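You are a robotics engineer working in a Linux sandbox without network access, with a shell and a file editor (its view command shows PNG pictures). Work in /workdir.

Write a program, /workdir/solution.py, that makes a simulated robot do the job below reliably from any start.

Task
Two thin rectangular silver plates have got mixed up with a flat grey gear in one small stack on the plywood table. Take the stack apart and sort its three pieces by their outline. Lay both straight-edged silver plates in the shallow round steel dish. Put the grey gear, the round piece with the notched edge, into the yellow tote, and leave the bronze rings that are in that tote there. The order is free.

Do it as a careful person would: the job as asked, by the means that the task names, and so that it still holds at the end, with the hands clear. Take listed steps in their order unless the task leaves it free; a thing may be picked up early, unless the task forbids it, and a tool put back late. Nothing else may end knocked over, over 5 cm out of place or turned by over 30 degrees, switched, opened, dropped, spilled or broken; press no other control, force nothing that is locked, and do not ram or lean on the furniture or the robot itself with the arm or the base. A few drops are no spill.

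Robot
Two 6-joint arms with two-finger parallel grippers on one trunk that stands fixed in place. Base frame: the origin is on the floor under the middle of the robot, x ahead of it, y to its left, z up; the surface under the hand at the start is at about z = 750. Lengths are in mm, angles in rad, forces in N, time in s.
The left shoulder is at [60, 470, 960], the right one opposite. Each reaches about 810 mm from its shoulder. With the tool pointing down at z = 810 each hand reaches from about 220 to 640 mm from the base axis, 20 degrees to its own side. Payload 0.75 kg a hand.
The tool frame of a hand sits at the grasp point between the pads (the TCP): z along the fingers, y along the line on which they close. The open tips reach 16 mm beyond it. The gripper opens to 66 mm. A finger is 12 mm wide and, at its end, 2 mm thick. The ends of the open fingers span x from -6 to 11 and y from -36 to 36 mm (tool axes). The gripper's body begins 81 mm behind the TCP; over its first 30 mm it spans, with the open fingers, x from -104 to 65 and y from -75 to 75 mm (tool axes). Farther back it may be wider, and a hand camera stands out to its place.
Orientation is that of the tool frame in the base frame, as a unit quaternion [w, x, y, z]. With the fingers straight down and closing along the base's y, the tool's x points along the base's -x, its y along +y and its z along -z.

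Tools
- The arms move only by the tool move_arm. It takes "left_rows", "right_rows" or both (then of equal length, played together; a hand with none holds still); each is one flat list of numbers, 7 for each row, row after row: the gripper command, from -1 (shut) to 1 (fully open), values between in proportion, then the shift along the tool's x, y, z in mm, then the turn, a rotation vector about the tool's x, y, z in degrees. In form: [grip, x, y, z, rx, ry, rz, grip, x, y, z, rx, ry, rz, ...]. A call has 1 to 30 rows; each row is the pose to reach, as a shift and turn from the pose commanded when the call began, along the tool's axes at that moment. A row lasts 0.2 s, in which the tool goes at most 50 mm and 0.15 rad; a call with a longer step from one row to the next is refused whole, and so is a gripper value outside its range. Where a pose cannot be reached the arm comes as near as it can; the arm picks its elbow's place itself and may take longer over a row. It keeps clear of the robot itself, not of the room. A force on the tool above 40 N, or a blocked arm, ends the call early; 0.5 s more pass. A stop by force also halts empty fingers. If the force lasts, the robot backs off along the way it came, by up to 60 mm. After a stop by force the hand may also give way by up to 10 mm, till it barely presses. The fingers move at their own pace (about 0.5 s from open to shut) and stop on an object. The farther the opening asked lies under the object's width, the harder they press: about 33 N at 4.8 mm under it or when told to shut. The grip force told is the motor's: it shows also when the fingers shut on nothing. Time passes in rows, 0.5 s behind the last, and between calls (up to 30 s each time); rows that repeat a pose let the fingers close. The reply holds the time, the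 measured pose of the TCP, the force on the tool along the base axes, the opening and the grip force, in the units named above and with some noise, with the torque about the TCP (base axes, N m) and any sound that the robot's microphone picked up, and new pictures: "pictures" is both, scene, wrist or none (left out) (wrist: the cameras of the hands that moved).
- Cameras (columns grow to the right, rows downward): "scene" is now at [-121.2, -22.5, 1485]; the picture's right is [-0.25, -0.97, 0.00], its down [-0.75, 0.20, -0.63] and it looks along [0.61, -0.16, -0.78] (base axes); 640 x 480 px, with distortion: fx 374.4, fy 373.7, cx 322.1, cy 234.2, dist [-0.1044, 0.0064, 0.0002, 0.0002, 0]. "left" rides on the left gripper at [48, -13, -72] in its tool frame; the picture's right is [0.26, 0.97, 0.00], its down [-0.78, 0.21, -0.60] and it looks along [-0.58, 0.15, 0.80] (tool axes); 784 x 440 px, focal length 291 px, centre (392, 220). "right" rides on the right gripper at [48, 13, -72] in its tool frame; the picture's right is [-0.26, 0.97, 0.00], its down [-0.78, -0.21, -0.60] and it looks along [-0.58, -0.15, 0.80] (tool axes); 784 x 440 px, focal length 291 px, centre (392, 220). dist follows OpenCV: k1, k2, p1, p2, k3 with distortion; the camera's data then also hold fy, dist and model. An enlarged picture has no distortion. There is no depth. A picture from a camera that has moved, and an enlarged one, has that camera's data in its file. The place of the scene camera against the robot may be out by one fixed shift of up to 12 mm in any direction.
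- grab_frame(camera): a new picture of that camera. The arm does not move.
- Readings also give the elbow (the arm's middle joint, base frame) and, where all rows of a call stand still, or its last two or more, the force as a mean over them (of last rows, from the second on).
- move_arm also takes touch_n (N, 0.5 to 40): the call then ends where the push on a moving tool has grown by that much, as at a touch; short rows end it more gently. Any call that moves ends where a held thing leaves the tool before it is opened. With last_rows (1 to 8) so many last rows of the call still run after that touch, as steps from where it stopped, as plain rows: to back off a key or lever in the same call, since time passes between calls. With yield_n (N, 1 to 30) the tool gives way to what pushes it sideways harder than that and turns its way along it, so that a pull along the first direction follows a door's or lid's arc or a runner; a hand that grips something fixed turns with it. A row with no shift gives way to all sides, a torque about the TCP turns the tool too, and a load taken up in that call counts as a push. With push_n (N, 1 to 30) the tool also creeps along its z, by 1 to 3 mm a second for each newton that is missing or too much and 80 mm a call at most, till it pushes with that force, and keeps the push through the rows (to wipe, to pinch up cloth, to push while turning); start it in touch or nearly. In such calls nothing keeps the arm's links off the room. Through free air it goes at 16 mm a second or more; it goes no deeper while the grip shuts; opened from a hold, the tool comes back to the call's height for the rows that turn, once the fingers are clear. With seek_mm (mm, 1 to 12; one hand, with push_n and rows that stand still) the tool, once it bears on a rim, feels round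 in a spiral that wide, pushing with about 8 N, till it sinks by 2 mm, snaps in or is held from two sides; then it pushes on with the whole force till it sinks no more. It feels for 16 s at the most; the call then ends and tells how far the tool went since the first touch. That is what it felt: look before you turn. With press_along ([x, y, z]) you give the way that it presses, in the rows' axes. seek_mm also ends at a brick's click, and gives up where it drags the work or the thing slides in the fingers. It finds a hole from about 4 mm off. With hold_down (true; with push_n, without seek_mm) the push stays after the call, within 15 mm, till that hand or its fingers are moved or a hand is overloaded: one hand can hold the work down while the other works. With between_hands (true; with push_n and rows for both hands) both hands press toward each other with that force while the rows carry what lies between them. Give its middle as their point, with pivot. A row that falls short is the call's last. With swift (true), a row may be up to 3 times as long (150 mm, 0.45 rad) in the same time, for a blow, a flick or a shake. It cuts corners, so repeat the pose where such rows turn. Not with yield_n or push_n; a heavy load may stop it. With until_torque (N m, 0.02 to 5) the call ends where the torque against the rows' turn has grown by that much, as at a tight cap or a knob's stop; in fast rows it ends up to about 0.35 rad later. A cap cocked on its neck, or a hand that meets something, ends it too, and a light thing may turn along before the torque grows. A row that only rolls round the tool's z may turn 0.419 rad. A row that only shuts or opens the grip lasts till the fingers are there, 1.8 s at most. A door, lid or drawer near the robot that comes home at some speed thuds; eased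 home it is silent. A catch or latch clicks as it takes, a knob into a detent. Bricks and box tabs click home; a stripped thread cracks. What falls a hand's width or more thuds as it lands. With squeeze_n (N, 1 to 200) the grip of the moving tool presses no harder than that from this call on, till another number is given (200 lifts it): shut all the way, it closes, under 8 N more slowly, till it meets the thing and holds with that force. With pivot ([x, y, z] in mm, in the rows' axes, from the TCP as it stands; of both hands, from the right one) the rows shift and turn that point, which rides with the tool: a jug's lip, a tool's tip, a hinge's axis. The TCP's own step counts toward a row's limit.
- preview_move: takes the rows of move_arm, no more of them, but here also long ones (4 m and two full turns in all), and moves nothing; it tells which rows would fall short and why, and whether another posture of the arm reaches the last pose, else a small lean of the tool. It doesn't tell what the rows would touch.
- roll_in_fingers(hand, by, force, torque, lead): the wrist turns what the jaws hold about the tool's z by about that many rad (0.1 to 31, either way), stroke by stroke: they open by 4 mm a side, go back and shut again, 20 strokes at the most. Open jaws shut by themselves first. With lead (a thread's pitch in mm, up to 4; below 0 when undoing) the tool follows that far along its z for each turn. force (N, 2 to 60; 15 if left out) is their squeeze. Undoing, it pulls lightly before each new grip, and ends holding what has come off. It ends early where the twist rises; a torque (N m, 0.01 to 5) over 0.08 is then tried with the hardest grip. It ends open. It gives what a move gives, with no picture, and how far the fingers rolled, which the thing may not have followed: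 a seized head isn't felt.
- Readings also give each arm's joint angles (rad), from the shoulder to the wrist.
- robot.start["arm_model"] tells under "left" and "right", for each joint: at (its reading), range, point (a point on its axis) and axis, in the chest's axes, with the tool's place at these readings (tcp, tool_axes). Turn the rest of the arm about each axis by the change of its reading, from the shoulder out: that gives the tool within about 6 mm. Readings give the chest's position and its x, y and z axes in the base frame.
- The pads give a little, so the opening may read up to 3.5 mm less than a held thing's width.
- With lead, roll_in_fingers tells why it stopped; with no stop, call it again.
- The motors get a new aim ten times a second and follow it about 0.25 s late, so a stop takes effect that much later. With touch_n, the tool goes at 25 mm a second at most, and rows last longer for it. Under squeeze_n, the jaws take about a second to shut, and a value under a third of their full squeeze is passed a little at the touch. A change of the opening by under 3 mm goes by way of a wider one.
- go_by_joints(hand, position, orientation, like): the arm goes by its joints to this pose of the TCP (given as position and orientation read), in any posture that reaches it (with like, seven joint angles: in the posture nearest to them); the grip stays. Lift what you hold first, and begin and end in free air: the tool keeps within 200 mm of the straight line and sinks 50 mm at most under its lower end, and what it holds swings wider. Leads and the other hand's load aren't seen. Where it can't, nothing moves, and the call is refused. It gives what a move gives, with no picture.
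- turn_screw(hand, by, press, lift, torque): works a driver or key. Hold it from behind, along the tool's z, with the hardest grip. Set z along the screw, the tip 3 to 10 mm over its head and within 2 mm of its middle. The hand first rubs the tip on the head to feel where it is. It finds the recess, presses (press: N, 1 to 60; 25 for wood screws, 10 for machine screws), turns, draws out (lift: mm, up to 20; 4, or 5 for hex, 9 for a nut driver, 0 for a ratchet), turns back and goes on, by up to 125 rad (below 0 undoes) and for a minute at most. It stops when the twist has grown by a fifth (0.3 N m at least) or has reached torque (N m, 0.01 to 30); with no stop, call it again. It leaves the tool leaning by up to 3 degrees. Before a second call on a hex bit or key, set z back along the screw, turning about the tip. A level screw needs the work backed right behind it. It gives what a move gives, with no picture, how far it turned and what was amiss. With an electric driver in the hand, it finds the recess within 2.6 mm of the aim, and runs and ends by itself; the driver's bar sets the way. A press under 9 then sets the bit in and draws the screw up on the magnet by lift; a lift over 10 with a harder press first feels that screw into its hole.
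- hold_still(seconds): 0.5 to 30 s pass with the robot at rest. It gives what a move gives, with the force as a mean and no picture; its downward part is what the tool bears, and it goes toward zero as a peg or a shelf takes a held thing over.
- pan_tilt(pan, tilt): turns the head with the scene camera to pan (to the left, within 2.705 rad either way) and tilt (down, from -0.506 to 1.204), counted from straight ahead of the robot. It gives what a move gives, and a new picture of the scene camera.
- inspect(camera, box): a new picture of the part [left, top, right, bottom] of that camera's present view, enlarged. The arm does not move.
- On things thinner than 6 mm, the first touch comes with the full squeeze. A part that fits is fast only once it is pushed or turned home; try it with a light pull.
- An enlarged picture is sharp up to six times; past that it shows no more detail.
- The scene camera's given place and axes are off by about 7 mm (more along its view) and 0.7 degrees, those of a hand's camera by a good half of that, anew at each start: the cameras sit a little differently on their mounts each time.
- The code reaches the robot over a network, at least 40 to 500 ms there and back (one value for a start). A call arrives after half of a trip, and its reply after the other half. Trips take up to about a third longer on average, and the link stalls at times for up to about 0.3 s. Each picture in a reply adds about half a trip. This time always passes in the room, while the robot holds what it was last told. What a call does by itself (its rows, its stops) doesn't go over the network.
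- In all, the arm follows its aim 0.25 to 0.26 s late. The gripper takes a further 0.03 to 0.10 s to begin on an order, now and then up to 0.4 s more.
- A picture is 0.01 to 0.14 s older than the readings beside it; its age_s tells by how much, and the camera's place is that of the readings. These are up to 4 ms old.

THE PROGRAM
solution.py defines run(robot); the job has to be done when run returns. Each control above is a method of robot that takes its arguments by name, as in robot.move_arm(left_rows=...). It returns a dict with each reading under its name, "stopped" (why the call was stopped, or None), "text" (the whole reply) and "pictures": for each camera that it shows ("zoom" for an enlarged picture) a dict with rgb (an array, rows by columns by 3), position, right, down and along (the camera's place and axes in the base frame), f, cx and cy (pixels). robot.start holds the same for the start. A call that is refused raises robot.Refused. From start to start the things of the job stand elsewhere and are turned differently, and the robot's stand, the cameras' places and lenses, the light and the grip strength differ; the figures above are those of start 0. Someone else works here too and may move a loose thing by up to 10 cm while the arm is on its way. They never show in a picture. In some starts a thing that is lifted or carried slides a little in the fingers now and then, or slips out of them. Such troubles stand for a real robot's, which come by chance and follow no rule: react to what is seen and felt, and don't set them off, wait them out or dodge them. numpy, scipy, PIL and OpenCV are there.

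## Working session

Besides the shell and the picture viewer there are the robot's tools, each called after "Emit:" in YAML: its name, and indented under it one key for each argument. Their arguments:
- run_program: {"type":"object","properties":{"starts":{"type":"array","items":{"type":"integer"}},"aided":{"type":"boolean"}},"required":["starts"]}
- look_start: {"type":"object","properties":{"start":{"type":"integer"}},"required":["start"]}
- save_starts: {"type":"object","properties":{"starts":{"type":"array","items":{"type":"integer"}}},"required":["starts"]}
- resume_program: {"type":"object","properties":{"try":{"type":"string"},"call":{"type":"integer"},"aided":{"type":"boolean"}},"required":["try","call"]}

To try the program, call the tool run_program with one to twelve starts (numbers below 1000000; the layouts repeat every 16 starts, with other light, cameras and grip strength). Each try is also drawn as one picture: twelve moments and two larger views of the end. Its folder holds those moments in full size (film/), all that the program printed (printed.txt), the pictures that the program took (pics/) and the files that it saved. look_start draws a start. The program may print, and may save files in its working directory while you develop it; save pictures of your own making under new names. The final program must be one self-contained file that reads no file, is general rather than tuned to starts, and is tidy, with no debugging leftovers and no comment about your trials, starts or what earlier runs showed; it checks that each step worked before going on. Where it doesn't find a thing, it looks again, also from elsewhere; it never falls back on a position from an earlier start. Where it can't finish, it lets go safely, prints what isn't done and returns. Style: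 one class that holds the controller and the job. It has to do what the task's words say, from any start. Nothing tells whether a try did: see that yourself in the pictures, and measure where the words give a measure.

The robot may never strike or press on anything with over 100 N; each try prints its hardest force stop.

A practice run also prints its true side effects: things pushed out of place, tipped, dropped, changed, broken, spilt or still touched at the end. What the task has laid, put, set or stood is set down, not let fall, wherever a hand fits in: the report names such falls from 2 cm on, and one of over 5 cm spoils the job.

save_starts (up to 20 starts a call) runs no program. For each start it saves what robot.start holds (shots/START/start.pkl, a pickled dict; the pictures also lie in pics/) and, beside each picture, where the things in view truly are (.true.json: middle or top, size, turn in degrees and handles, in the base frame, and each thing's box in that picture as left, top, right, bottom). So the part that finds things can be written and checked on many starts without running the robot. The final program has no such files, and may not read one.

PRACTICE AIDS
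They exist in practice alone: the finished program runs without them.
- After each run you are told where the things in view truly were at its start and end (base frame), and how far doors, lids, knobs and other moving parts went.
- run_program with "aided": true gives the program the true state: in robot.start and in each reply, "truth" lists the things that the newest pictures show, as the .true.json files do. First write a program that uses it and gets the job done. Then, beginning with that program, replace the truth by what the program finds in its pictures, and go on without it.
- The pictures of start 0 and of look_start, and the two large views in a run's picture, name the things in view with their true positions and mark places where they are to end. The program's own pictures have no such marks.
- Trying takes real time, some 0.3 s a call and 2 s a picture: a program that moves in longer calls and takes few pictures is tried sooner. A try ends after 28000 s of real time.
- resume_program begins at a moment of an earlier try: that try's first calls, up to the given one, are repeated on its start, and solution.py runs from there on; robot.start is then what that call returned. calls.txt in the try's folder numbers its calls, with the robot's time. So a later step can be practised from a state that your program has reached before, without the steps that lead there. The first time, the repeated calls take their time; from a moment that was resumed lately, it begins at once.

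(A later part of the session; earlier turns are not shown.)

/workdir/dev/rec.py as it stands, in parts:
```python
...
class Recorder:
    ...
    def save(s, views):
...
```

```bash
cd /workdir && for r in 076_start276 078_start298; do echo == $r; awk '{printf "%s:%s:%s ", $1,$2,substr($4,1,6)}' runs/$r/calls.txt; echo; ls runs/$r/pics | grep png | tr '\n' ' '; echo; done; cat dev/build.py
```

```text
== 076_start276
1:1.1:go_by_ 2:4.7:move_a 3:6.0:go_by_ 4:10.6:move_a 5:12.2:pan_ti 6:12.8:inspec 7:14.3:inspec 8:15.4:inspec 9:17.0:inspec 10:18.1:inspec 11:23.5:move_a 12:24.0:inspec 13:24.8:inspec 14:28.2:move_a 15:28.7:inspec 16:31.2:move_a 17:31.7:inspec 18:34.5:move_a 19:36.8:move_a 20:40.2:move_a 21:40.7:inspec 22:43.6:move_a 23:50.0:move_a 24:50.4:inspec 25:51.1:grab_f 26:54.5:move_a 27:54.9:inspec 28:55.6:grab_f 29:58.6:move_a 30:59.1:grab_f 31:62.3:move_a 32:63.9:move_a 33:65.2:move_a 34:66.3:move_a 35:69.2:move_a 36:70.4:go_by_ 37:72.8:move_a 38:76.3:move_a 39:77.8:pan_ti 40:78.4:inspec 41:80.0:inspec 42:81.1:inspec 43:82.6:inspec 44:83.5:inspec 45:89.9:move_a 46:90.4:inspec 47:91.1:inspec 48:94.5:move_a 49:95.0:inspec 50:97.7:move_a 51:98.2:inspec 52:101.1:move_a 53:103.5:move_a 54:106.9:move_a 55:107.3:inspec 56:112.8:move_a 57:117.9:move_a 58:118.4:inspec 59:119.1:grab_f 60:125.5:move_a 61:125.9:grab_f 62:131.1:move_a 63:132.4:move_a 64:134.6:move_a 65:137.4:move_a 66:140.6:move_a 67:142.3:move_a 68:142.9:inspec 69:147.4:move_a 70:148.9:pan_ti 71:149.5:inspec 72:151.0:inspec 73:152.3:inspec 74:153.7:inspec 75:154.6:inspec 76:159.6:move_a 77:160.0:inspec 78:163.7:move_a 79:164.1:inspec 80:166.6:move_a 81:167.1:inspec 82:170.0:move_a 83:171.4:move_a 84:173.7:move_a 85:177.1:move_a 86:177.5:inspec 87:181.1:move_a 88:188.0:move_a 89:189.2:move_a 90:189.6:inspec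 91:190.3:grab_f 92:193.6:move_a 93:194.1:inspec 94:194.8:grab_f 95:198.8:move_a 96:199.2:grab_f 97:203.2:move_a 98:204.6:move_a 99:205.9:move_a 100:207.2:move_a 101:208.6:move_a 102:209.9:move_a 103:211.5:move_a 104:214.3:move_a 105:217.4:move_a 106:219.2:move_a 107:219.6:inspec 108:223.5:move_a 109:225.0:pan_ti 110:225.7:inspec 111:227.2:inspec 112:228.4:inspec 113:229.8:inspec 
000_left.png 000_right.png 000_scene.png 006_scene.png 007_zoom.png 008_zoom.png 009_zoom.png 010_zoom.png 011_zoom.png 015_zoom.png 016_zoom.png 018_zoom.png 021_zoom.png 027_zoom.png 031_zoom.png 032_left.png 034_zoom.png 035_left.png 038_left.png 050_scene.png 051_zoom.png 052_zoom.png 053_zoom.png 054_zoom.png 055_zoom.png 059_zoom.png 060_zoom.png 062_zoom.png 065_zoom.png 071_zoom.png 075_zoom.png 076_right.png 080_right.png 089_zoom.png 091_scene.png 092_zoom.png 093_zoom.png 094_zoom.png 095_zoom.png 096_zoom.png 099_zoom.png 101_zoom.png 103_zoom.png 109_zoom.png 114_zoom.png 115_left.png 118_zoom.png 119_left.png 121_left.png 134_zoom.png 136_scene.png 137_zoom.png 138_zoom.png 139_zoom.png 140_zoom.png 
== 078_start298
1:0.8:go_by_ 2:4.7:move_a 3:5.5:go_by_ 4:8.5:move_a 5:9.7:pan_ti 6:9.8:inspec 7:10.9:inspec 8:11.3:inspec 9:12.3:inspec 10:12.9:inspec 11:18.0:move_a 12:18.1:inspec 13:18.3:inspec 14:19.2:grab_f 15:22.0:move_a 16:22.1:inspec 17:24.1:move_a 18:24.2:inspec 19:26.6:move_a 20:28.6:move_a 21:31.6:move_a 22:31.7:inspec 23:34.1:move_a 24:38.1:move_a 25:38.2:inspec 26:38.4:grab_f 27:41.0:move_a 28:41.1:grab_f 29:43.6:move_a 30:44.6:move_a 31:46.5:move_a 32:48.7:move_a 33:51.5:move_a 34:52.9:move_a 35:53.0:inspec 36:54.7:move_a 37:60.1:move_a 38:61.2:pan_ti 39:61.4:inspec 40:62.4:inspec 41:63.1:inspec 42:64.2:inspec 43:64.6:inspec 44:70.3:move_a 45:70.3:inspec 46:71.2:grab_f 47:74.1:move_a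 48:74.2:inspec 49:76.5:move_a 50:76.6:inspec 51:79.0:move_a 52:81.0:move_a 53:84.4:move_a 54:87.0:move_a 55:87.8:go_by_ 56:90.0:move_a 57:93.9:move_a 58:95.0:pan_ti 59:95.1:inspec 60:96.1:inspec 61:96.7:inspec 62:97.7:inspec 63:98.2:inspec 64:103.8:move_a 65:103.9:inspec 66:105.1:grab_f 67:109.5:move_a 68:109.6:inspec 69:109.9:grab_f 70:112.8:move_a 71:112.9:inspec 72:115.2:move_a 73:115.3:inspec 74:118.0:move_a 75:120.0:move_a 76:123.0:move_a 77:123.1:inspec 78:127.2:move_a 79:133.9:move_a 80:135.1:move_a 81:135.2:inspec 82:135.4:grab_f 83:140.8:move_a 84:143.8:move_a 85:143.9:inspec 86:144.1:grab_f 87:150.2:move_a 88:150.3:inspec 89:150.5:grab_f 90:155.5:move_a 91:155.6:grab_f 92:159.6:move_a 93:160.6:move_a 94:161.6:move_a 95:163.5:move_a 96:165.7:move_a 97:168.5:move_a 98:169.9:move_a 99:170.0:inspec 100:174.1:move_a 101:175.2:pan_ti 102:175.3:inspec 103:176.4:inspec 104:177.1:inspec 105:178.0:inspec 106:178.5:inspec 107:183.6:move_a 108:183.7:inspec 109:185.0:grab_f 110:187.8:move_a 111:187.8:inspec 112:189.9:move_a 113:190.0:inspec 114:192.2:move_a 115:193.2:move_a 116:194.1:move_a 117:196.7:move_a 118:197.6:go_by_ 119:199.8:move_a 120:204.2:move_a 121:205.3:pan_ti 122:205.5:inspec 123:206.5:inspec 124:207.2:inspec 125:208.1:inspec 126:208.6:inspec 127:215.7:move_a 128:219.5:move_a 129:219.6:inspec 130:220.8:grab_f 131:227.7:move_a 132:228.5:move_a 133:228.6:inspec 134:228.9:grab_f 135:231.6:move_a 136:234.9:move_a 137:235.9:move_a 138:237.0:move_a 139:238.0:move_a 140:241.8:move_a 141:245.4:move_a 142:249.8:move_a 143:250.9:pan_ti 144:251.1:inspec 145:252.0:inspec 146:252.6:inspec 147:253.4:inspec 148:253.9:inspec 149:258.7:move_a 150:258.8:inspec 151:262.2:move_a 152:262.4:inspec 153:264.4:move_a 154:264.5:inspec 155:266.7:move_a 156:267.7:move_a 157:269.7:move_a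 158:272.7:move_a 159:272.8:inspec 160:275.6:move_a 161:279.7:move_a 162:282.3:move_a 163:283.1:go_by_ 164:285.1:move_a 165:290.4:move_a 166:291.5:pan_ti 167:291.6:inspec 168:292.5:inspec 169:293.0:inspec 170:293.7:inspec 171:294.1:inspec 172:299.2:move_a 173:299.2:inspec 174:300.2:grab_f 175:303.3:move_a 176:303.4:inspec 177:305.4:move_a 178:305.5:inspec 179:307.9:move_a 180:308.9:move_a 181:310.9:move_a 182:313.9:move_a 183:314.0:inspec 184:316.9:move_a 185:321.1:move_a 186:321.2:inspec 187:321.3:grab_f 188:324.3:move_a 189:324.4:grab_f 190:326.9:move_a 191:328.5:move_a 192:329.5:move_a 193:330.5:move_a 194:331.7:move_a 195:333.9:move_a 196:337.1:move_a 197:338.7:move_a 198:338.8:inspec 199:344.2:move_a 200:345.3:pan_ti 201:345.5:inspec 202:346.3:inspec 203:346.9:inspec 204:347.6:inspec 
000_left.png 000_right.png 000_scene.png 006_scene.png 007_zoom.png 008_zoom.png 009_zoom.png 010_zoom.png 011_zoom.png 014_zoom.png 015_zoom.png 016_right.png 018_zoom.png 021_zoom.png 026_zoom.png 030_zoom.png 031_right.png 033_right.png 042_zoom.png 047_scene.png 048_zoom.png 049_zoom.png 050_zoom.png 051_zoom.png 052_zoom.png 055_zoom.png 056_right.png 058_zoom.png 061_zoom.png 071_scene.png 072_zoom.png 073_zoom.png 074_zoom.png 075_zoom.png 076_zoom.png 079_zoom.png 080_right.png 083_zoom.png 084_right.png 086_zoom.png 088_zoom.png 094_zoom.png 099_zoom.png 100_right.png 104_zoom.png 105_right.png 107_zoom.png 108_right.png 111_right.png 120_zoom.png 122_scene.png 123_zoom.png 124_zoom.png 125_zoom.png 126_zoom.png 127_zoom.png 129_zoom.png 130_right.png 133_zoom.png 135_zoom.png 144_scene.png 145_zoom.png 146_zoom.png 147_zoom.png 148_zoom.png 149_zoom.png 153_zoom.png 154_right.png 157_zoom.png 158_right.png 169_scene.png 170_zoom.png 171_zoom.png 172_zoom.png 173_zoom.png 174_zoom.png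 176_zoom.png 178_zoom.png 181_zoom.png 186_zoom.png 194_scene.png 195_zoom.png 196_zoom.png 197_zoom.png 198_zoom.png 199_zoom.png 201_zoom.png 202_right.png 204_zoom.png 206_zoom.png 212_zoom.png 215_zoom.png 216_right.png 219_right.png 228_zoom.png 231_scene.png 232_zoom.png 233_zoom.png 234_zoom.png 235_zoom.png 
import sys,glob
# build.py final | dev | replay RUN N [extra files] | extra FILE
s=''.join(open(f).read() for f in sorted(glob.glob('/workdir/src/[a-d]_*.py')))
if sys.argv[1]!='final':
    s+=open('/workdir/dev/rec.py').read()+'\nREPLAY=%r\n'%(((sys.argv[2],int(sys.argv[3])) if sys.argv[1]=='replay' else None),)+open('/workdir/dev/harness.py').read()
    for f in (sys.argv[2:] if sys.argv[1]=='extra' else sys.argv[4:]): s+=open(f).read()
open('/workdir/solution.py','w').write(s); compile(s,'solution.py','exec'); print(len(s.splitlines()),'lines')
```

View /workdir/runs/078_start298/film.png

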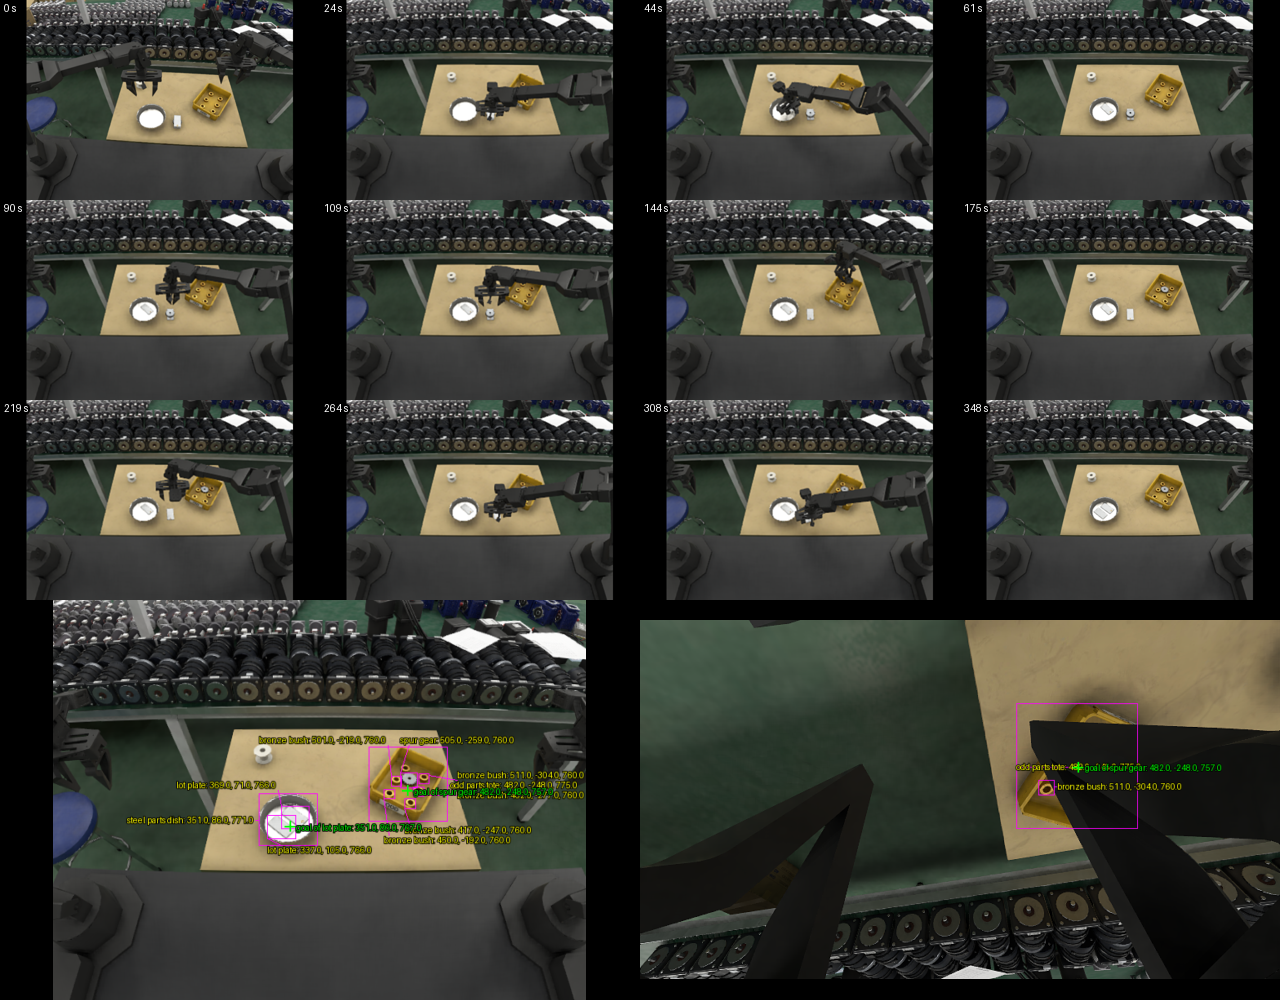

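Emit:
run_program:
  starts: [304,305,306,307,308,309,310,311,312,313,314,315]

```text
start 304: the program ran to its end; ended at 193 s after 103 calls; force stops 0; side effects: none; picture: runs/079_start304/film.png
truly, at the start (base frame, mm): lot plate middle [290.0, -50.0, 769.0], turned 0.0 degrees; steel parts dish middle [430.0, 30.0, 771.0], turned 0.0 degrees; spur gear middle [290.0, -50.0, 761.0], turned 0.0 degrees; odd parts tote middle [498.0, -182.0, 775.0], turned -147.0 degrees; lot plate middle [290.0, -50.0, 752.0], turned 0.0 degrees; bronze bush middle [438.0, -156.0, 760.0], turned -160.0 degrees; bronze bush middle [468.0, -201.0, 760.0], turned -152.0 degrees; bronze bush middle [503.0, -245.0, 760.0], turned -162.0 degrees; bronze bush middle [490.0, -117.0, 760.0], turned -127.0 degrees; bronze bush middle [527.0, -163.0, 760.0], turned -170.0 degrees; bronze bush middle [555.0, -213.0, 760.0], turned -123.0 degrees; coil bobbin middle [550.0, 180.0, 768.0], turned 0.0 degrees
truly, at the end (base frame, mm): lot plate middle [435.0, 52.0, 766.0], turned -15.0 degrees; steel parts dish middle [430.0, 29.0, 771.0], turned 1.0 degrees; spur gear middle [512.0, -203.0, 760.0], turned 31.0 degrees; odd parts tote middle [498.0, -182.0, 775.0], turned -147.0 degrees; lot plate middle [424.0, 9.0, 766.0], turned -18.0 degrees; bronze bush middle [503.0, -245.0, 760.0], turned -162.0 degrees; bronze bush middle [468.0, -201.0, 760.0], turned -152.0 degrees; bronze bush middle [439.0, -156.0, 760.0], turned -160.0 degrees
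Done: all three pieces are sorted.

start 305: the program ran to its end; ended at 214 s after 107 calls; force stops 0; side effects: none; picture: runs/079_start305/film.png
truly, at the start (base frame, mm): lot plate middle [290.0, 50.0, 769.0], turned 0.0 degrees; steel parts dish middle [407.0, 230.0, 771.0], turned 22.0 degrees; spur gear middle [290.0, 50.0, 761.0], turned 0.0 degrees; odd parts tote middle [430.0, -169.0, 775.0], turned 13.0 degrees; lot plate middle [290.0, 50.0, 752.0], turned 0.0 degrees; bronze bush middle [388.0, -120.0, 760.0], turned 36.0 degrees; bronze bush middle [396.0, -177.0, 760.0], turned -10.0 degrees; bronze bush middle [448.0, -109.0, 760.0], turned -2.0 degrees; bronze bush middle [465.0, -161.0, 760.0], turned 7.0 degrees; bronze bush middle [414.0, -232.0, 760.0], turned 33.0 degrees; bronze bush middle [476.0, -215.0, 760.0], turned 0.0 degrees; coil bobbin middle [550.0, 280.0, 768.0], turned 0.0 degrees
truly, at the end (base frame, mm): lot plate middle [401.0, 207.0, 766.0], turned -13.0 degrees; steel parts dish middle [407.0, 230.0, 771.0], turned 21.0 degrees; spur gear middle [425.0, -142.0, 760.0], turned 33.0 degrees; odd parts tote middle [430.0, -169.0, 775.0], turned 13.0 degrees; lot plate middle [412.0, 251.0, 766.0], turned -14.0 degrees; bronze bush middle [414.0, -232.0, 760.0], turned 33.0 degrees; bronze bush middle [396.0, -177.0, 760.0], turned -10.0 degrees; bronze bush middle [476.0, -215.0, 760.0], turned -1.0 degrees; coil bobbin middle [550.0, 280.0, 768.0], turned 0.0 degrees; bronze bush middle [388.0, -120.0, 760.0], turned 36.0 degrees
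Done: all three pieces are sorted.

start 306: the program ran to its end; ended at 195 s after 106 calls; force stops 0; side effects: none; picture: runs/079_start306/film.png
truly, at the start (base frame, mm): lot plate middle [340.0, 50.0, 769.0], turned 0.0 degrees; steel parts dish middle [448.0, 232.0, 771.0], turned 58.0 degrees; spur gear middle [340.0, 50.0, 761.0], turned 0.0 degrees; odd parts tote middle [576.0, -73.0, 775.0], turned 114.0 degrees; lot plate middle [340.0, 50.0, 752.0], turned 0.0 degrees; bronze bush middle [513.0, -67.0, 760.0], turned 99.0 degrees; bronze bush middle [536.0, -124.0, 760.0], turned 137.0 degrees; bronze bush middle [562.0, -41.0, 760.0], turned 108.0 degrees; bronze bush middle [590.0, -105.0, 760.0], turned 91.0 degrees; bronze bush middle [612.0, -19.0, 760.0], turned 101.0 degrees; bronze bush middle [641.0, -76.0, 760.0], turned 134.0 degrees; coil bobbin middle [600.0, 280.0, 768.0], turned 0.0 degrees
truly, at the end (base frame, mm): lot plate middle [444.0, 210.0, 766.0], turned -16.0 degrees; steel parts dish middle [448.0, 232.0, 771.0], turned 58.0 degrees; spur gear middle [550.0, -81.0, 760.0], turned 26.0 degrees; odd parts tote middle [576.0, -73.0, 775.0], turned 114.0 degrees; lot plate middle [456.0, 250.0, 766.0], turned -19.0 degrees
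Done: all three pieces are sorted.

start 307: the program ran to its end; ended at 215 s after 110 calls; force stops 0; side effects: none; picture: runs/079_start307/film.png
truly, at the start (base frame, mm): lot plate middle [290.0, 50.0, 769.0], turned 0.0 degrees; steel parts dish middle [353.0, 234.0, 771.0], turned -40.0 degrees; spur gear middle [290.0, 50.0, 761.0], turned 0.0 degrees; odd parts tote middle [560.0, -20.0, 775.0], turned 144.0 degrees; lot plate middle [290.0, 50.0, 752.0], turned 0.0 degrees; bronze bush middle [503.0, -47.0, 760.0], turned 129.0 degrees; coil bobbin middle [550.0, 280.0, 768.0], turned 0.0 degrees; bronze bush middle [531.0, 1.0, 760.0], turned 139.0 degrees; bronze bush middle [551.0, -84.0, 760.0], turned 168.0 degrees; bronze bush middle [563.0, 45.0, 760.0], turned 131.0 degrees; bronze bush middle [588.0, -40.0, 760.0], turned 121.0 degrees; bronze bush middle [618.0, 10.0, 760.0], turned 164.0 degrees
truly, at the end (base frame, mm): lot plate middle [347.0, 209.0, 766.0], turned -9.0 degrees; steel parts dish middle [352.0, 234.0, 771.0], turned -39.0 degrees; spur gear middle [573.0, 3.0, 760.0], turned 143.0 degrees; odd parts tote middle [562.0, -18.0, 775.0], turned 144.0 degrees; lot plate middle [356.0, 253.0, 766.0], turned -10.0 degrees; coil bobbin middle [550.0, 280.0, 768.0], turned 0.0 degrees
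Done: all three pieces are sorted.

start 308: the program ran to its end; ended at 323 s after 180 calls; force stops 1, the hardest at 40 N; side effects: none; picture: runs/079_start308/film.png
truly, at the start (base frame, mm): lot plate middle [290.0, 50.0, 769.0], turned 0.0 degrees; steel parts dish middle [382.0, 265.0, 771.0], turned -169.0 degrees; spur gear middle [290.0, 50.0, 761.0], turned 0.0 degrees; odd parts tote middle [370.0, -117.0, 775.0], turned -163.0 degrees; lot plate middle [290.0, 50.0, 752.0], turned 0.0 degrees; bronze bush middle [336.0, -127.0, 760.0], turned -168.0 degrees; bronze bush middle [320.0, -75.0, 760.0], turned -176.0 degrees; bronze bush middle [403.0, -107.0, 760.0], turned 175.0 degrees; bronze bush middle [380.0, -53.0, 760.0], turned -143.0 degrees; bronze bush middle [357.0, -178.0, 760.0], turned -178.0 degrees; bronze bush middle [416.0, -162.0, 760.0], turned -139.0 degrees; coil bobbin middle [550.0, 280.0, 768.0], turned 0.0 degrees
truly, at the end (base frame, mm): lot plate middle [390.0, 285.0, 766.0], turned 163.0 degrees; steel parts dish middle [382.0, 265.0, 771.0], turned -169.0 degrees; spur gear middle [367.0, -92.0, 760.0], turned 18.0 degrees; odd parts tote middle [371.0, -119.0, 775.0], turned -163.0 degrees; lot plate middle [374.0, 244.0, 766.0], turned -15.0 degrees; bronze bush middle [358.0, -180.0, 760.0], turned -178.0 degrees; bronze bush middle [337.0, -129.0, 760.0], turned -168.0 degrees; bronze bush middle [417.0, -164.0, 760.0], turned -139.0 degrees; coil bobbin middle [550.0, 280.0, 768.0], turned 0.0 degrees
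Trying again: the plate slipped out of the fingers
Trying again: the plate slipped out of the fingers
Trying again: stopped in row 1 (left hand): the force on the tool passed its limit at 40 N (the readings are from after the stop); the commanded pose is now the measured one
Done: all three pieces are sorted.

start 309: the program ran to its end; ended at 208 s after 112 calls; force stops 0; side effects: none; picture: runs/079_start309/film.png
truly, at the start (base frame, mm): lot plate middle [290.0, 50.0, 769.0], turned 0.0 degrees; steel parts dish middle [460.0, 137.0, 771.0], turned -105.0 degrees; spur gear middle [290.0, 50.0, 761.0], turned 0.0 degrees; odd parts tote middle [566.0, -89.0, 775.0], turned -54.0 degrees; lot plate middle [290.0, 50.0, 752.0], turned 0.0 degrees; bronze bush middle [502.0, -100.0, 760.0], turned -34.0 degrees; bronze bush middle [542.0, -150.0, 760.0], turned -67.0 degrees; bronze bush middle [545.0, -61.0, 760.0], turned -77.0 degrees; bronze bush middle [587.0, -118.0, 760.0], turned -60.0 degrees; bronze bush middle [594.0, -31.0, 760.0], turned -30.0 degrees; bronze bush middle [628.0, -81.0, 760.0], turned -69.0 degrees; coil bobbin middle [550.0, 280.0, 768.0], turned 0.0 degrees
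truly, at the end (base frame, mm): lot plate middle [453.0, 115.0, 766.0], turned -14.0 degrees; steel parts dish middle [460.0, 137.0, 771.0], turned -104.0 degrees; spur gear middle [544.0, -104.0, 760.0], turned 38.0 degrees; odd parts tote middle [565.0, -87.0, 775.0], turned -54.0 degrees; lot plate middle [465.0, 157.0, 766.0], turned -17.0 degrees; coil bobbin middle [550.0, 280.0, 768.0], turned 0.0 degrees
Done: all three pieces are sorted.

start 310: the program ran to its end; ended at 182 s after 107 calls; force stops 0; side effects: none; picture: runs/079_start310/film.png
truly, at the start (base frame, mm): lot plate middle [340.0, -50.0, 769.0], turned 0.0 degrees; steel parts dish middle [440.0, 95.0, 771.0], turned 123.0 degrees; spur gear middle [340.0, -50.0, 761.0], turned 0.0 degrees; odd parts tote middle [442.0, -244.0, 775.0], turned -163.0 degrees; lot plate middle [340.0, -50.0, 752.0], turned 0.0 degrees; bronze bush middle [429.0, -305.0, 760.0], turned -178.0 degrees; bronze bush middle [488.0, -290.0, 760.0], turned -139.0 degrees; bronze bush middle [408.0, -254.0, 760.0], turned -169.0 degrees; bronze bush middle [475.0, -234.0, 760.0], turned 174.0 degrees; bronze bush middle [392.0, -202.0, 760.0], turned -176.0 degrees; bronze bush middle [453.0, -180.0, 760.0], turned -143.0 degrees; coil bobbin middle [600.0, 180.0, 768.0], turned 0.0 degrees
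truly, at the end (base frame, mm): lot plate middle [445.0, 116.0, 766.0], turned -16.0 degrees; steel parts dish middle [438.0, 95.0, 771.0], turned 121.0 degrees; spur gear middle [451.0, -267.0, 760.0], turned 18.0 degrees; odd parts tote middle [442.0, -244.0, 775.0], turned -163.0 degrees; lot plate middle [432.0, 71.0, 766.0], turned -17.0 degrees; bronze bush middle [429.0, -305.0, 760.0], turned -178.0 degrees; bronze bush middle [408.0, -254.0, 760.0], turned -169.0 degrees; bronze bush middle [392.0, -202.0, 760.0], turned -176.0 degrees; bronze bush middle [488.0, -290.0, 760.0], turned -139.0 degrees; bronze bush middle [475.0, -234.0, 760.0], turned 174.0 degrees; bronze bush middle [453.0, -180.0, 760.0], turned -143.0 degrees
Done: all three pieces are sorted.

start 311: the program ran to its end; ended at 180 s after 110 calls; force stops 0; side effects: none; picture: runs/079_start311/film.png
truly, at the start (base frame, mm): lot plate middle [290.0, -50.0, 769.0], turned 0.0 degrees; steel parts dish middle [347.0, 113.0, 771.0], turned -150.0 degrees; spur gear middle [290.0, -50.0, 761.0], turned 0.0 degrees; odd parts tote middle [570.0, -205.0, 775.0], turned -29.0 degrees; lot plate middle [290.0, -50.0, 752.0], turned 0.0 degrees; bronze bush middle [517.0, -242.0, 760.0], turned -9.0 degrees; coil bobbin middle [550.0, 180.0, 768.0], turned 0.0 degrees; bronze bush middle [540.0, -188.0, 760.0], turned -52.0 degrees; bronze bush middle [571.0, -140.0, 760.0], turned -5.0 degrees; bronze bush middle [574.0, -270.0, 760.0], turned -42.0 degrees
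truly, at the end (base frame, mm): lot plate middle [340.0, 89.0, 766.0], turned -10.0 degrees; steel parts dish middle [347.0, 113.0, 771.0], turned -151.0 degrees; spur gear middle [588.0, -184.0, 760.0], turned -9.0 degrees; odd parts tote middle [570.0, -207.0, 775.0], turned -29.0 degrees; lot plate middle [352.0, 132.0, 766.0], turned -18.0 degrees; bronze bush middle [516.0, -244.0, 760.0], turned -9.0 degrees
Done: all three pieces are sorted.

start 312: the program ran to its end; ended at 210 s after 112 calls; force stops 0; side effects: none; picture: runs/079_start312/film.png
truly, at the start (base frame, mm): lot plate middle [290.0, 50.0, 769.0], turned 0.0 degrees; steel parts dish middle [415.0, 164.0, 771.0], turned 85.0 degrees; spur gear middle [290.0, 50.0, 761.0], turned 0.0 degrees; odd parts tote middle [565.0, -97.0, 775.0], turned -46.0 degrees; lot plate middle [290.0, 50.0, 752.0], turned 0.0 degrees; bronze bush middle [503.0, -116.0, 760.0], turned -26.0 degrees; bronze bush middle [541.0, -72.0, 760.0], turned -69.0 degrees; bronze bush middle [549.0, -160.0, 760.0], turned -60.0 degrees; coil bobbin middle [550.0, 280.0, 768.0], turned 0.0 degrees; bronze bush middle [585.0, -35.0, 760.0], turned -23.0 degrees; bronze bush middle [589.0, -123.0, 760.0], turned -52.0 degrees; bronze bush middle [626.0, -81.0, 760.0], turned -61.0 degrees
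truly, at the end (base frame, mm): lot plate middle [411.0, 138.0, 766.0], turned -11.0 degrees; steel parts dish middle [415.0, 164.0, 771.0], turned 85.0 degrees; spur gear middle [548.0, -113.0, 760.0], turned 45.0 degrees; odd parts tote middle [565.0, -97.0, 775.0], turned -47.0 degrees; lot plate middle [422.0, 184.0, 766.0], turned -12.0 degrees; coil bobbin middle [550.0, 280.0, 768.0], turned 0.0 degrees
Done: all three pieces are sorted.

start 313: the program ran to its end; ended at 220 s after 114 calls; force stops 0; side effects: none; picture: runs/079_start313/film.png
truly, at the start (base frame, mm): lot plate middle [290.0, 100.0, 769.0], turned 0.0 degrees; steel parts dish middle [574.0, 156.0, 771.0], turned -133.0 degrees; spur gear middle [290.0, 100.0, 761.0], turned 0.0 degrees; odd parts tote middle [446.0, -87.0, 775.0], turned 78.0 degrees; lot plate middle [290.0, 100.0, 752.0], turned 0.0 degrees; bronze bush middle [384.0, -105.0, 760.0], turned 102.0 degrees; bronze bush middle [399.0, -46.0, 760.0], turned 63.0 degrees; bronze bush middle [439.0, -121.0, 760.0], turned 55.0 degrees; bronze bush middle [454.0, -52.0, 760.0], turned 72.0 degrees; bronze bush middle [497.0, -128.0, 760.0], turned 98.0 degrees; bronze bush middle [507.0, -64.0, 760.0], turned 65.0 degrees; coil bobbin middle [550.0, 330.0, 768.0], turned 0.0 degrees
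truly, at the end (base frame, mm): lot plate middle [579.0, 177.0, 766.0], turned -17.0 degrees; steel parts dish middle [574.0, 156.0, 771.0], turned -134.0 degrees; spur gear middle [422.0, -82.0, 760.0], turned 165.0 degrees; odd parts tote middle [446.0, -86.0, 775.0], turned 78.0 degrees; lot plate middle [569.0, 131.0, 766.0], turned -17.0 degrees; coil bobbin middle [550.0, 330.0, 768.0], turned 0.0 degrees
Done: all three pieces are sorted.

start 314: the program ran to its end; ended at 280 s after 156 calls; force stops 0; side effects: none; picture: runs/079_start314/film.png
truly, at the start (base frame, mm): lot plate middle [340.0, -50.0, 769.0], turned 0.0 degrees; steel parts dish middle [351.0, 86.0, 771.0], turned 163.0 degrees; spur gear middle [340.0, -50.0, 761.0], turned 0.0 degrees; odd parts tote middle [482.0, -248.0, 775.0], turned -124.0 degrees; lot plate middle [340.0, -50.0, 752.0], turned 0.0 degrees; bronze bush middle [417.0, -247.0, 760.0], turned -137.0 degrees; bronze bush middle [462.0, -277.0, 760.0], turned -129.0 degrees; bronze bush middle [511.0, -304.0, 760.0], turned -139.0 degrees; bronze bush middle [450.0, -192.0, 760.0], turned -104.0 degrees; bronze bush middle [501.0, -219.0, 760.0], turned -147.0 degrees; bronze bush middle [547.0, -254.0, 760.0], turned -100.0 degrees; coil bobbin middle [600.0, 180.0, 768.0], turned 0.0 degrees
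truly, at the end (base frame, mm): lot plate middle [368.0, 70.0, 766.0], turned 48.0 degrees; steel parts dish middle [351.0, 86.0, 771.0], turned 162.0 degrees; spur gear middle [496.0, -260.0, 760.0], turned 48.0 degrees; odd parts tote middle [479.0, -246.0, 775.0], turned -124.0 degrees; lot plate middle [333.0, 103.0, 766.0], turned 46.0 degrees; bronze bush middle [415.0, -246.0, 760.0], turned -137.0 degrees; bronze bush middle [460.0, -276.0, 760.0], turned -129.0 degrees; bronze bush middle [509.0, -303.0, 760.0], turned -139.0 degrees; bronze bush middle [448.0, -190.0, 760.0], turned -104.0 degrees; bronze bush middle [499.0, -218.0, 760.0], turned -147.0 degrees
Trying again: the gear slipped out of the fingers
Trying again: the gear slipped out of the fingers
Done: all three pieces are sorted.

start 315: the program ran to its end; ended at 196 s after 111 calls; force stops 0; side effects: none; picture: runs/079_start315/film.png
truly, at the start (base frame, mm): lot plate middle [290.0, 0.0, 769.0], turned 0.0 degrees; steel parts dish middle [393.0, 171.0, 771.0], turned 58.0 degrees; spur gear middle [290.0, 0.0, 761.0], turned 0.0 degrees; odd parts tote middle [402.0, -192.0, 775.0], turned 98.0 degrees; lot plate middle [290.0, 0.0, 752.0], turned 0.0 degrees; bronze bush middle [344.0, -169.0, 760.0], turned 83.0 degrees; bronze bush middle [398.0, -157.0, 760.0], turned 92.0 degrees; bronze bush middle [349.0, -230.0, 760.0], turned 121.0 degrees; bronze bush middle [452.0, -150.0, 760.0], turned 84.0 degrees; bronze bush middle [407.0, -226.0, 760.0], turned 75.0 degrees; bronze bush middle [463.0, -213.0, 760.0], turned 118.0 degrees; coil bobbin middle [550.0, 230.0, 768.0], turned 0.0 degrees
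truly, at the end (base frame, mm): lot plate middle [382.0, 143.0, 766.0], turned -24.0 degrees; steel parts dish middle [393.0, 171.0, 771.0], turned 58.0 degrees; spur gear middle [436.0, -183.0, 760.0], turned 12.0 degrees; odd parts tote middle [402.0, -189.0, 775.0], turned 98.0 degrees; lot plate middle [402.0, 187.0, 766.0], turned -26.0 degrees; bronze bush middle [350.0, -228.0, 760.0], turned 121.0 degrees; bronze bush middle [407.0, -225.0, 760.0], turned 75.0 degrees; bronze bush middle [344.0, -167.0, 760.0], turned 83.0 degrees; bronze bush middle [464.0, -211.0, 760.0], turned 118.0 degrees; bronze bush middle [398.0, -155.0, 760.0], turned 92.0 degrees
Done: all three pieces are sorted.
```

```bash
cd /workdir && python3 - <<'E'
from PIL import Image, ImageDraw
import glob,os
tiles=[]
for n in range(304,316):
    d=glob.glob(f'runs/079_start{n}')[0]
    ps=sorted(glob.glob(d+'/pics/*.png'))
    k=max(i for i,p in enumerate(ps) if p.endswith('_scene.png'))
    t=Image.new('RGB',(480,240))
    for j,p in enumerate(ps[k+2:k+4]):
        t.paste(Image.open(p).convert('RGB').resize((240,240)),(240*j,0))
    ImageDraw.Draw(t).text((4,4),str(n),fill=(255,0,0))
    tiles.append(t)
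m=Image.new('RGB',(1440,960))
for i,t in enumerate(tiles): m.paste(t,(480*(i%3),240*(i//3)))
m.save('m0.png')
E
awk '{printf "%s:%s:%s ", $1,$2,substr($4,1,6)}' runs/079_start308/calls.txt; echo
echo; for d in runs/07[6-9]_start*; do cmp -s $d/solution.py solution_final_v6.py && echo "$d $(grep -c slipped $d/printed.txt) $(grep -c 'passed its limit' $d/printed.txt) $(grep -c '^Done' $d/printed.txt) $(grep -c 'fell into' $d/printed.txt)"; done | awk '{n++; s+=$2; t+=($2>0); f+=$3; d+=$4; i+=$5} END{print n" tries, slips "s" in "t" tries, force stops "f", done "d", fell in "i}'
cmp solution.py solution_final_v6.py && echo final-in-place; grep -n "open(\|truth\|pickle" solution.py
```

```text
1:0.9:go_by_ 2:4.0:move_a 3:5.0:go_by_ 4:8.8:move_a 5:10.0:pan_ti 6:10.3:inspec 7:11.5:inspec 8:12.2:inspec 9:13.4:inspec 10:14.1:inspec 11:19.4:move_a 12:19.6:inspec 13:20.0:inspec 14:23.0:move_a 15:23.1:inspec 16:26.1:move_a 17:26.3:inspec 18:28.5:move_a 19:28.7:inspec 20:31.1:move_a 21:33.2:move_a 22:36.2:move_a 23:39.0:move_a 24:39.9:go_by_ 25:42.2:move_a 26:46.7:move_a 27:47.9:pan_ti 28:48.1:inspec 29:49.5:inspec 30:50.2:inspec 31:51.4:inspec 32:52.2:inspec 33:57.4:move_a 34:57.5:inspec 35:60.9:move_a 36:61.1:inspec 37:63.3:move_a 38:63.5:inspec 39:65.9:move_a 40:68.0:move_a 41:71.1:move_a 42:71.3:inspec 43:74.0:move_a 44:78.2:move_a 45:80.9:move_a 46:81.8:go_by_ 47:84.1:move_a 48:87.6:move_a 49:88.8:pan_ti 50:89.1:inspec 51:90.3:inspec 52:91.1:inspec 53:92.3:inspec 54:92.9:inspec 55:93.6:inspec 56:100.0:move_a 57:100.1:inspec 58:100.5:inspec 59:104.0:move_a 60:104.2:inspec 61:107.0:move_a 62:107.2:inspec 63:109.8:move_a 64:111.9:move_a 65:115.0:move_a 66:115.2:inspec 67:120.2:move_a 68:125.1:move_a 69:125.3:inspec 70:125.6:grab_f 71:132.2:move_a 72:132.4:grab_f 73:137.8:move_a 74:138.8:move_a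 75:139.9:move_a 76:141.0:move_a 77:142.5:move_a 78:144.8:move_a 79:147.7:move_a 80:149.2:move_a 81:149.4:inspec 82:154.3:move_a 83:155.5:pan_ti 84:155.7:inspec 85:157.0:inspec 86:157.8:inspec 87:159.2:inspec 88:159.9:inspec 89:160.7:inspec 90:165.4:move_a 91:165.5:inspec 92:169.2:move_a 93:169.4:inspec 94:171.6:move_a 95:171.8:inspec 96:174.4:move_a 97:175.5:move_a 98:177.5:move_a 99:180.7:move_a 100:180.8:inspec 101:184.2:move_a 102:190.3:move_a 103:190.5:inspec 104:190.8:grab_f 105:194.1:move_a 106:194.3:grab_f 107:197.5:move_a 108:198.6:move_a 109:199.7:move_a 110:200.8:move_a 111:201.9:move_a 112:203.0:move_a 113:204.1:move_a 114:205.2:move_a 115:206.5:move_a 116:208.8:move_a 117:211.7:move_a 118:213.2:move_a 119:213.4:inspec 120:216.6:move_a 121:217.7:pan_ti 122:218.0:inspec 123:219.2:inspec 124:220.2:inspec 125:221.5:inspec 126:222.2:inspec 127:226.9:move_a 128:227.1:inspec 129:230.8:move_a 130:231.0:inspec 131:233.2:move_a 132:233.4:inspec 133:235.8:move_a 134:236.9:move_a 135:237.8:move_a 136:240.5:move_a 137:241.4:go_by_ 138:243.3:move_a 139:247.1:move_a 140:248.2:pan_ti 141:248.5:inspec 142:249.7:inspec 143:250.9:inspec 144:252.2:inspec 145:252.8:inspec 146:260.3:move_a 147:264.4:move_a 148:264.6:inspec 149:267.9:move_a 150:268.1:inspec 151:270.7:move_a 152:270.9:inspec 153:273.3:move_a 154:274.4:move_a 155:276.5:move_a 156:279.6:move_a 157:279.8:inspec 158:283.0:move_a 159:289.7:move_a 160:293.4:move_a 161:293.6:inspec 162:293.9:grab_f 163:297.7:move_a 164:297.8:grab_f 165:301.2:move_a 166:302.3:move_a 167:303.4:move_a 168:304.4:move_a 169:305.6:move_a 170:307.0:move_a 171:309.3:move_a 172:312.2:move_a 173:314.1:move_a 174:314.3:inspec 175:317.9:move_a 176:319.1:pan_ti 177:319.4:inspec 178:320.6:inspec 179:321.4:inspec 180:322.7:inspec 

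48 tries, slips 15 in 10 tries, force stops 3, done 48, fell in 1
final-in-place
```

View /workdir/m0.png

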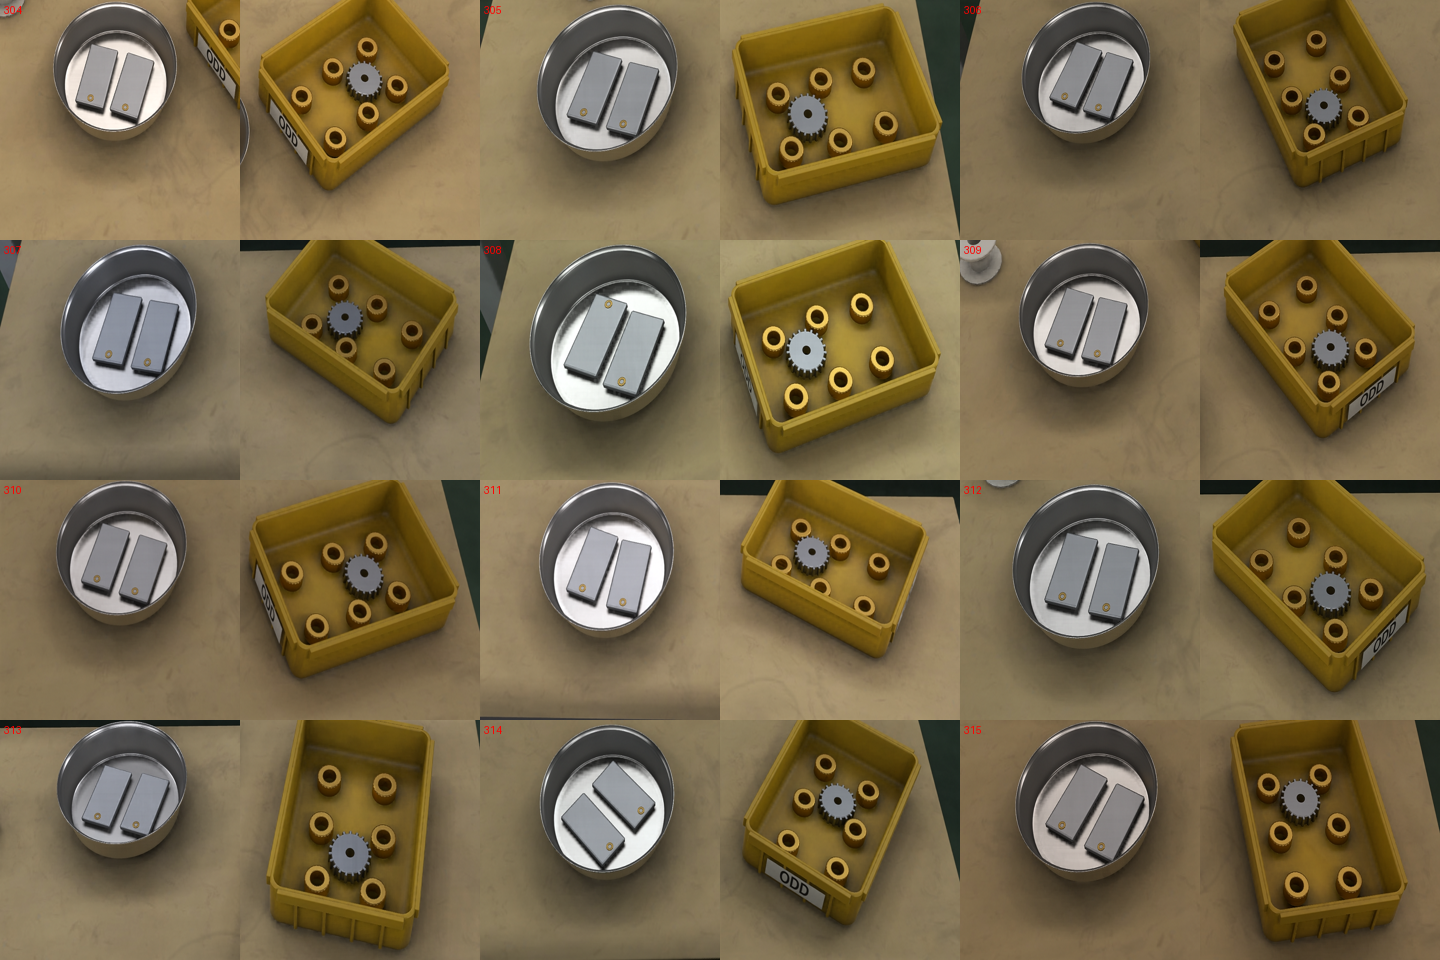

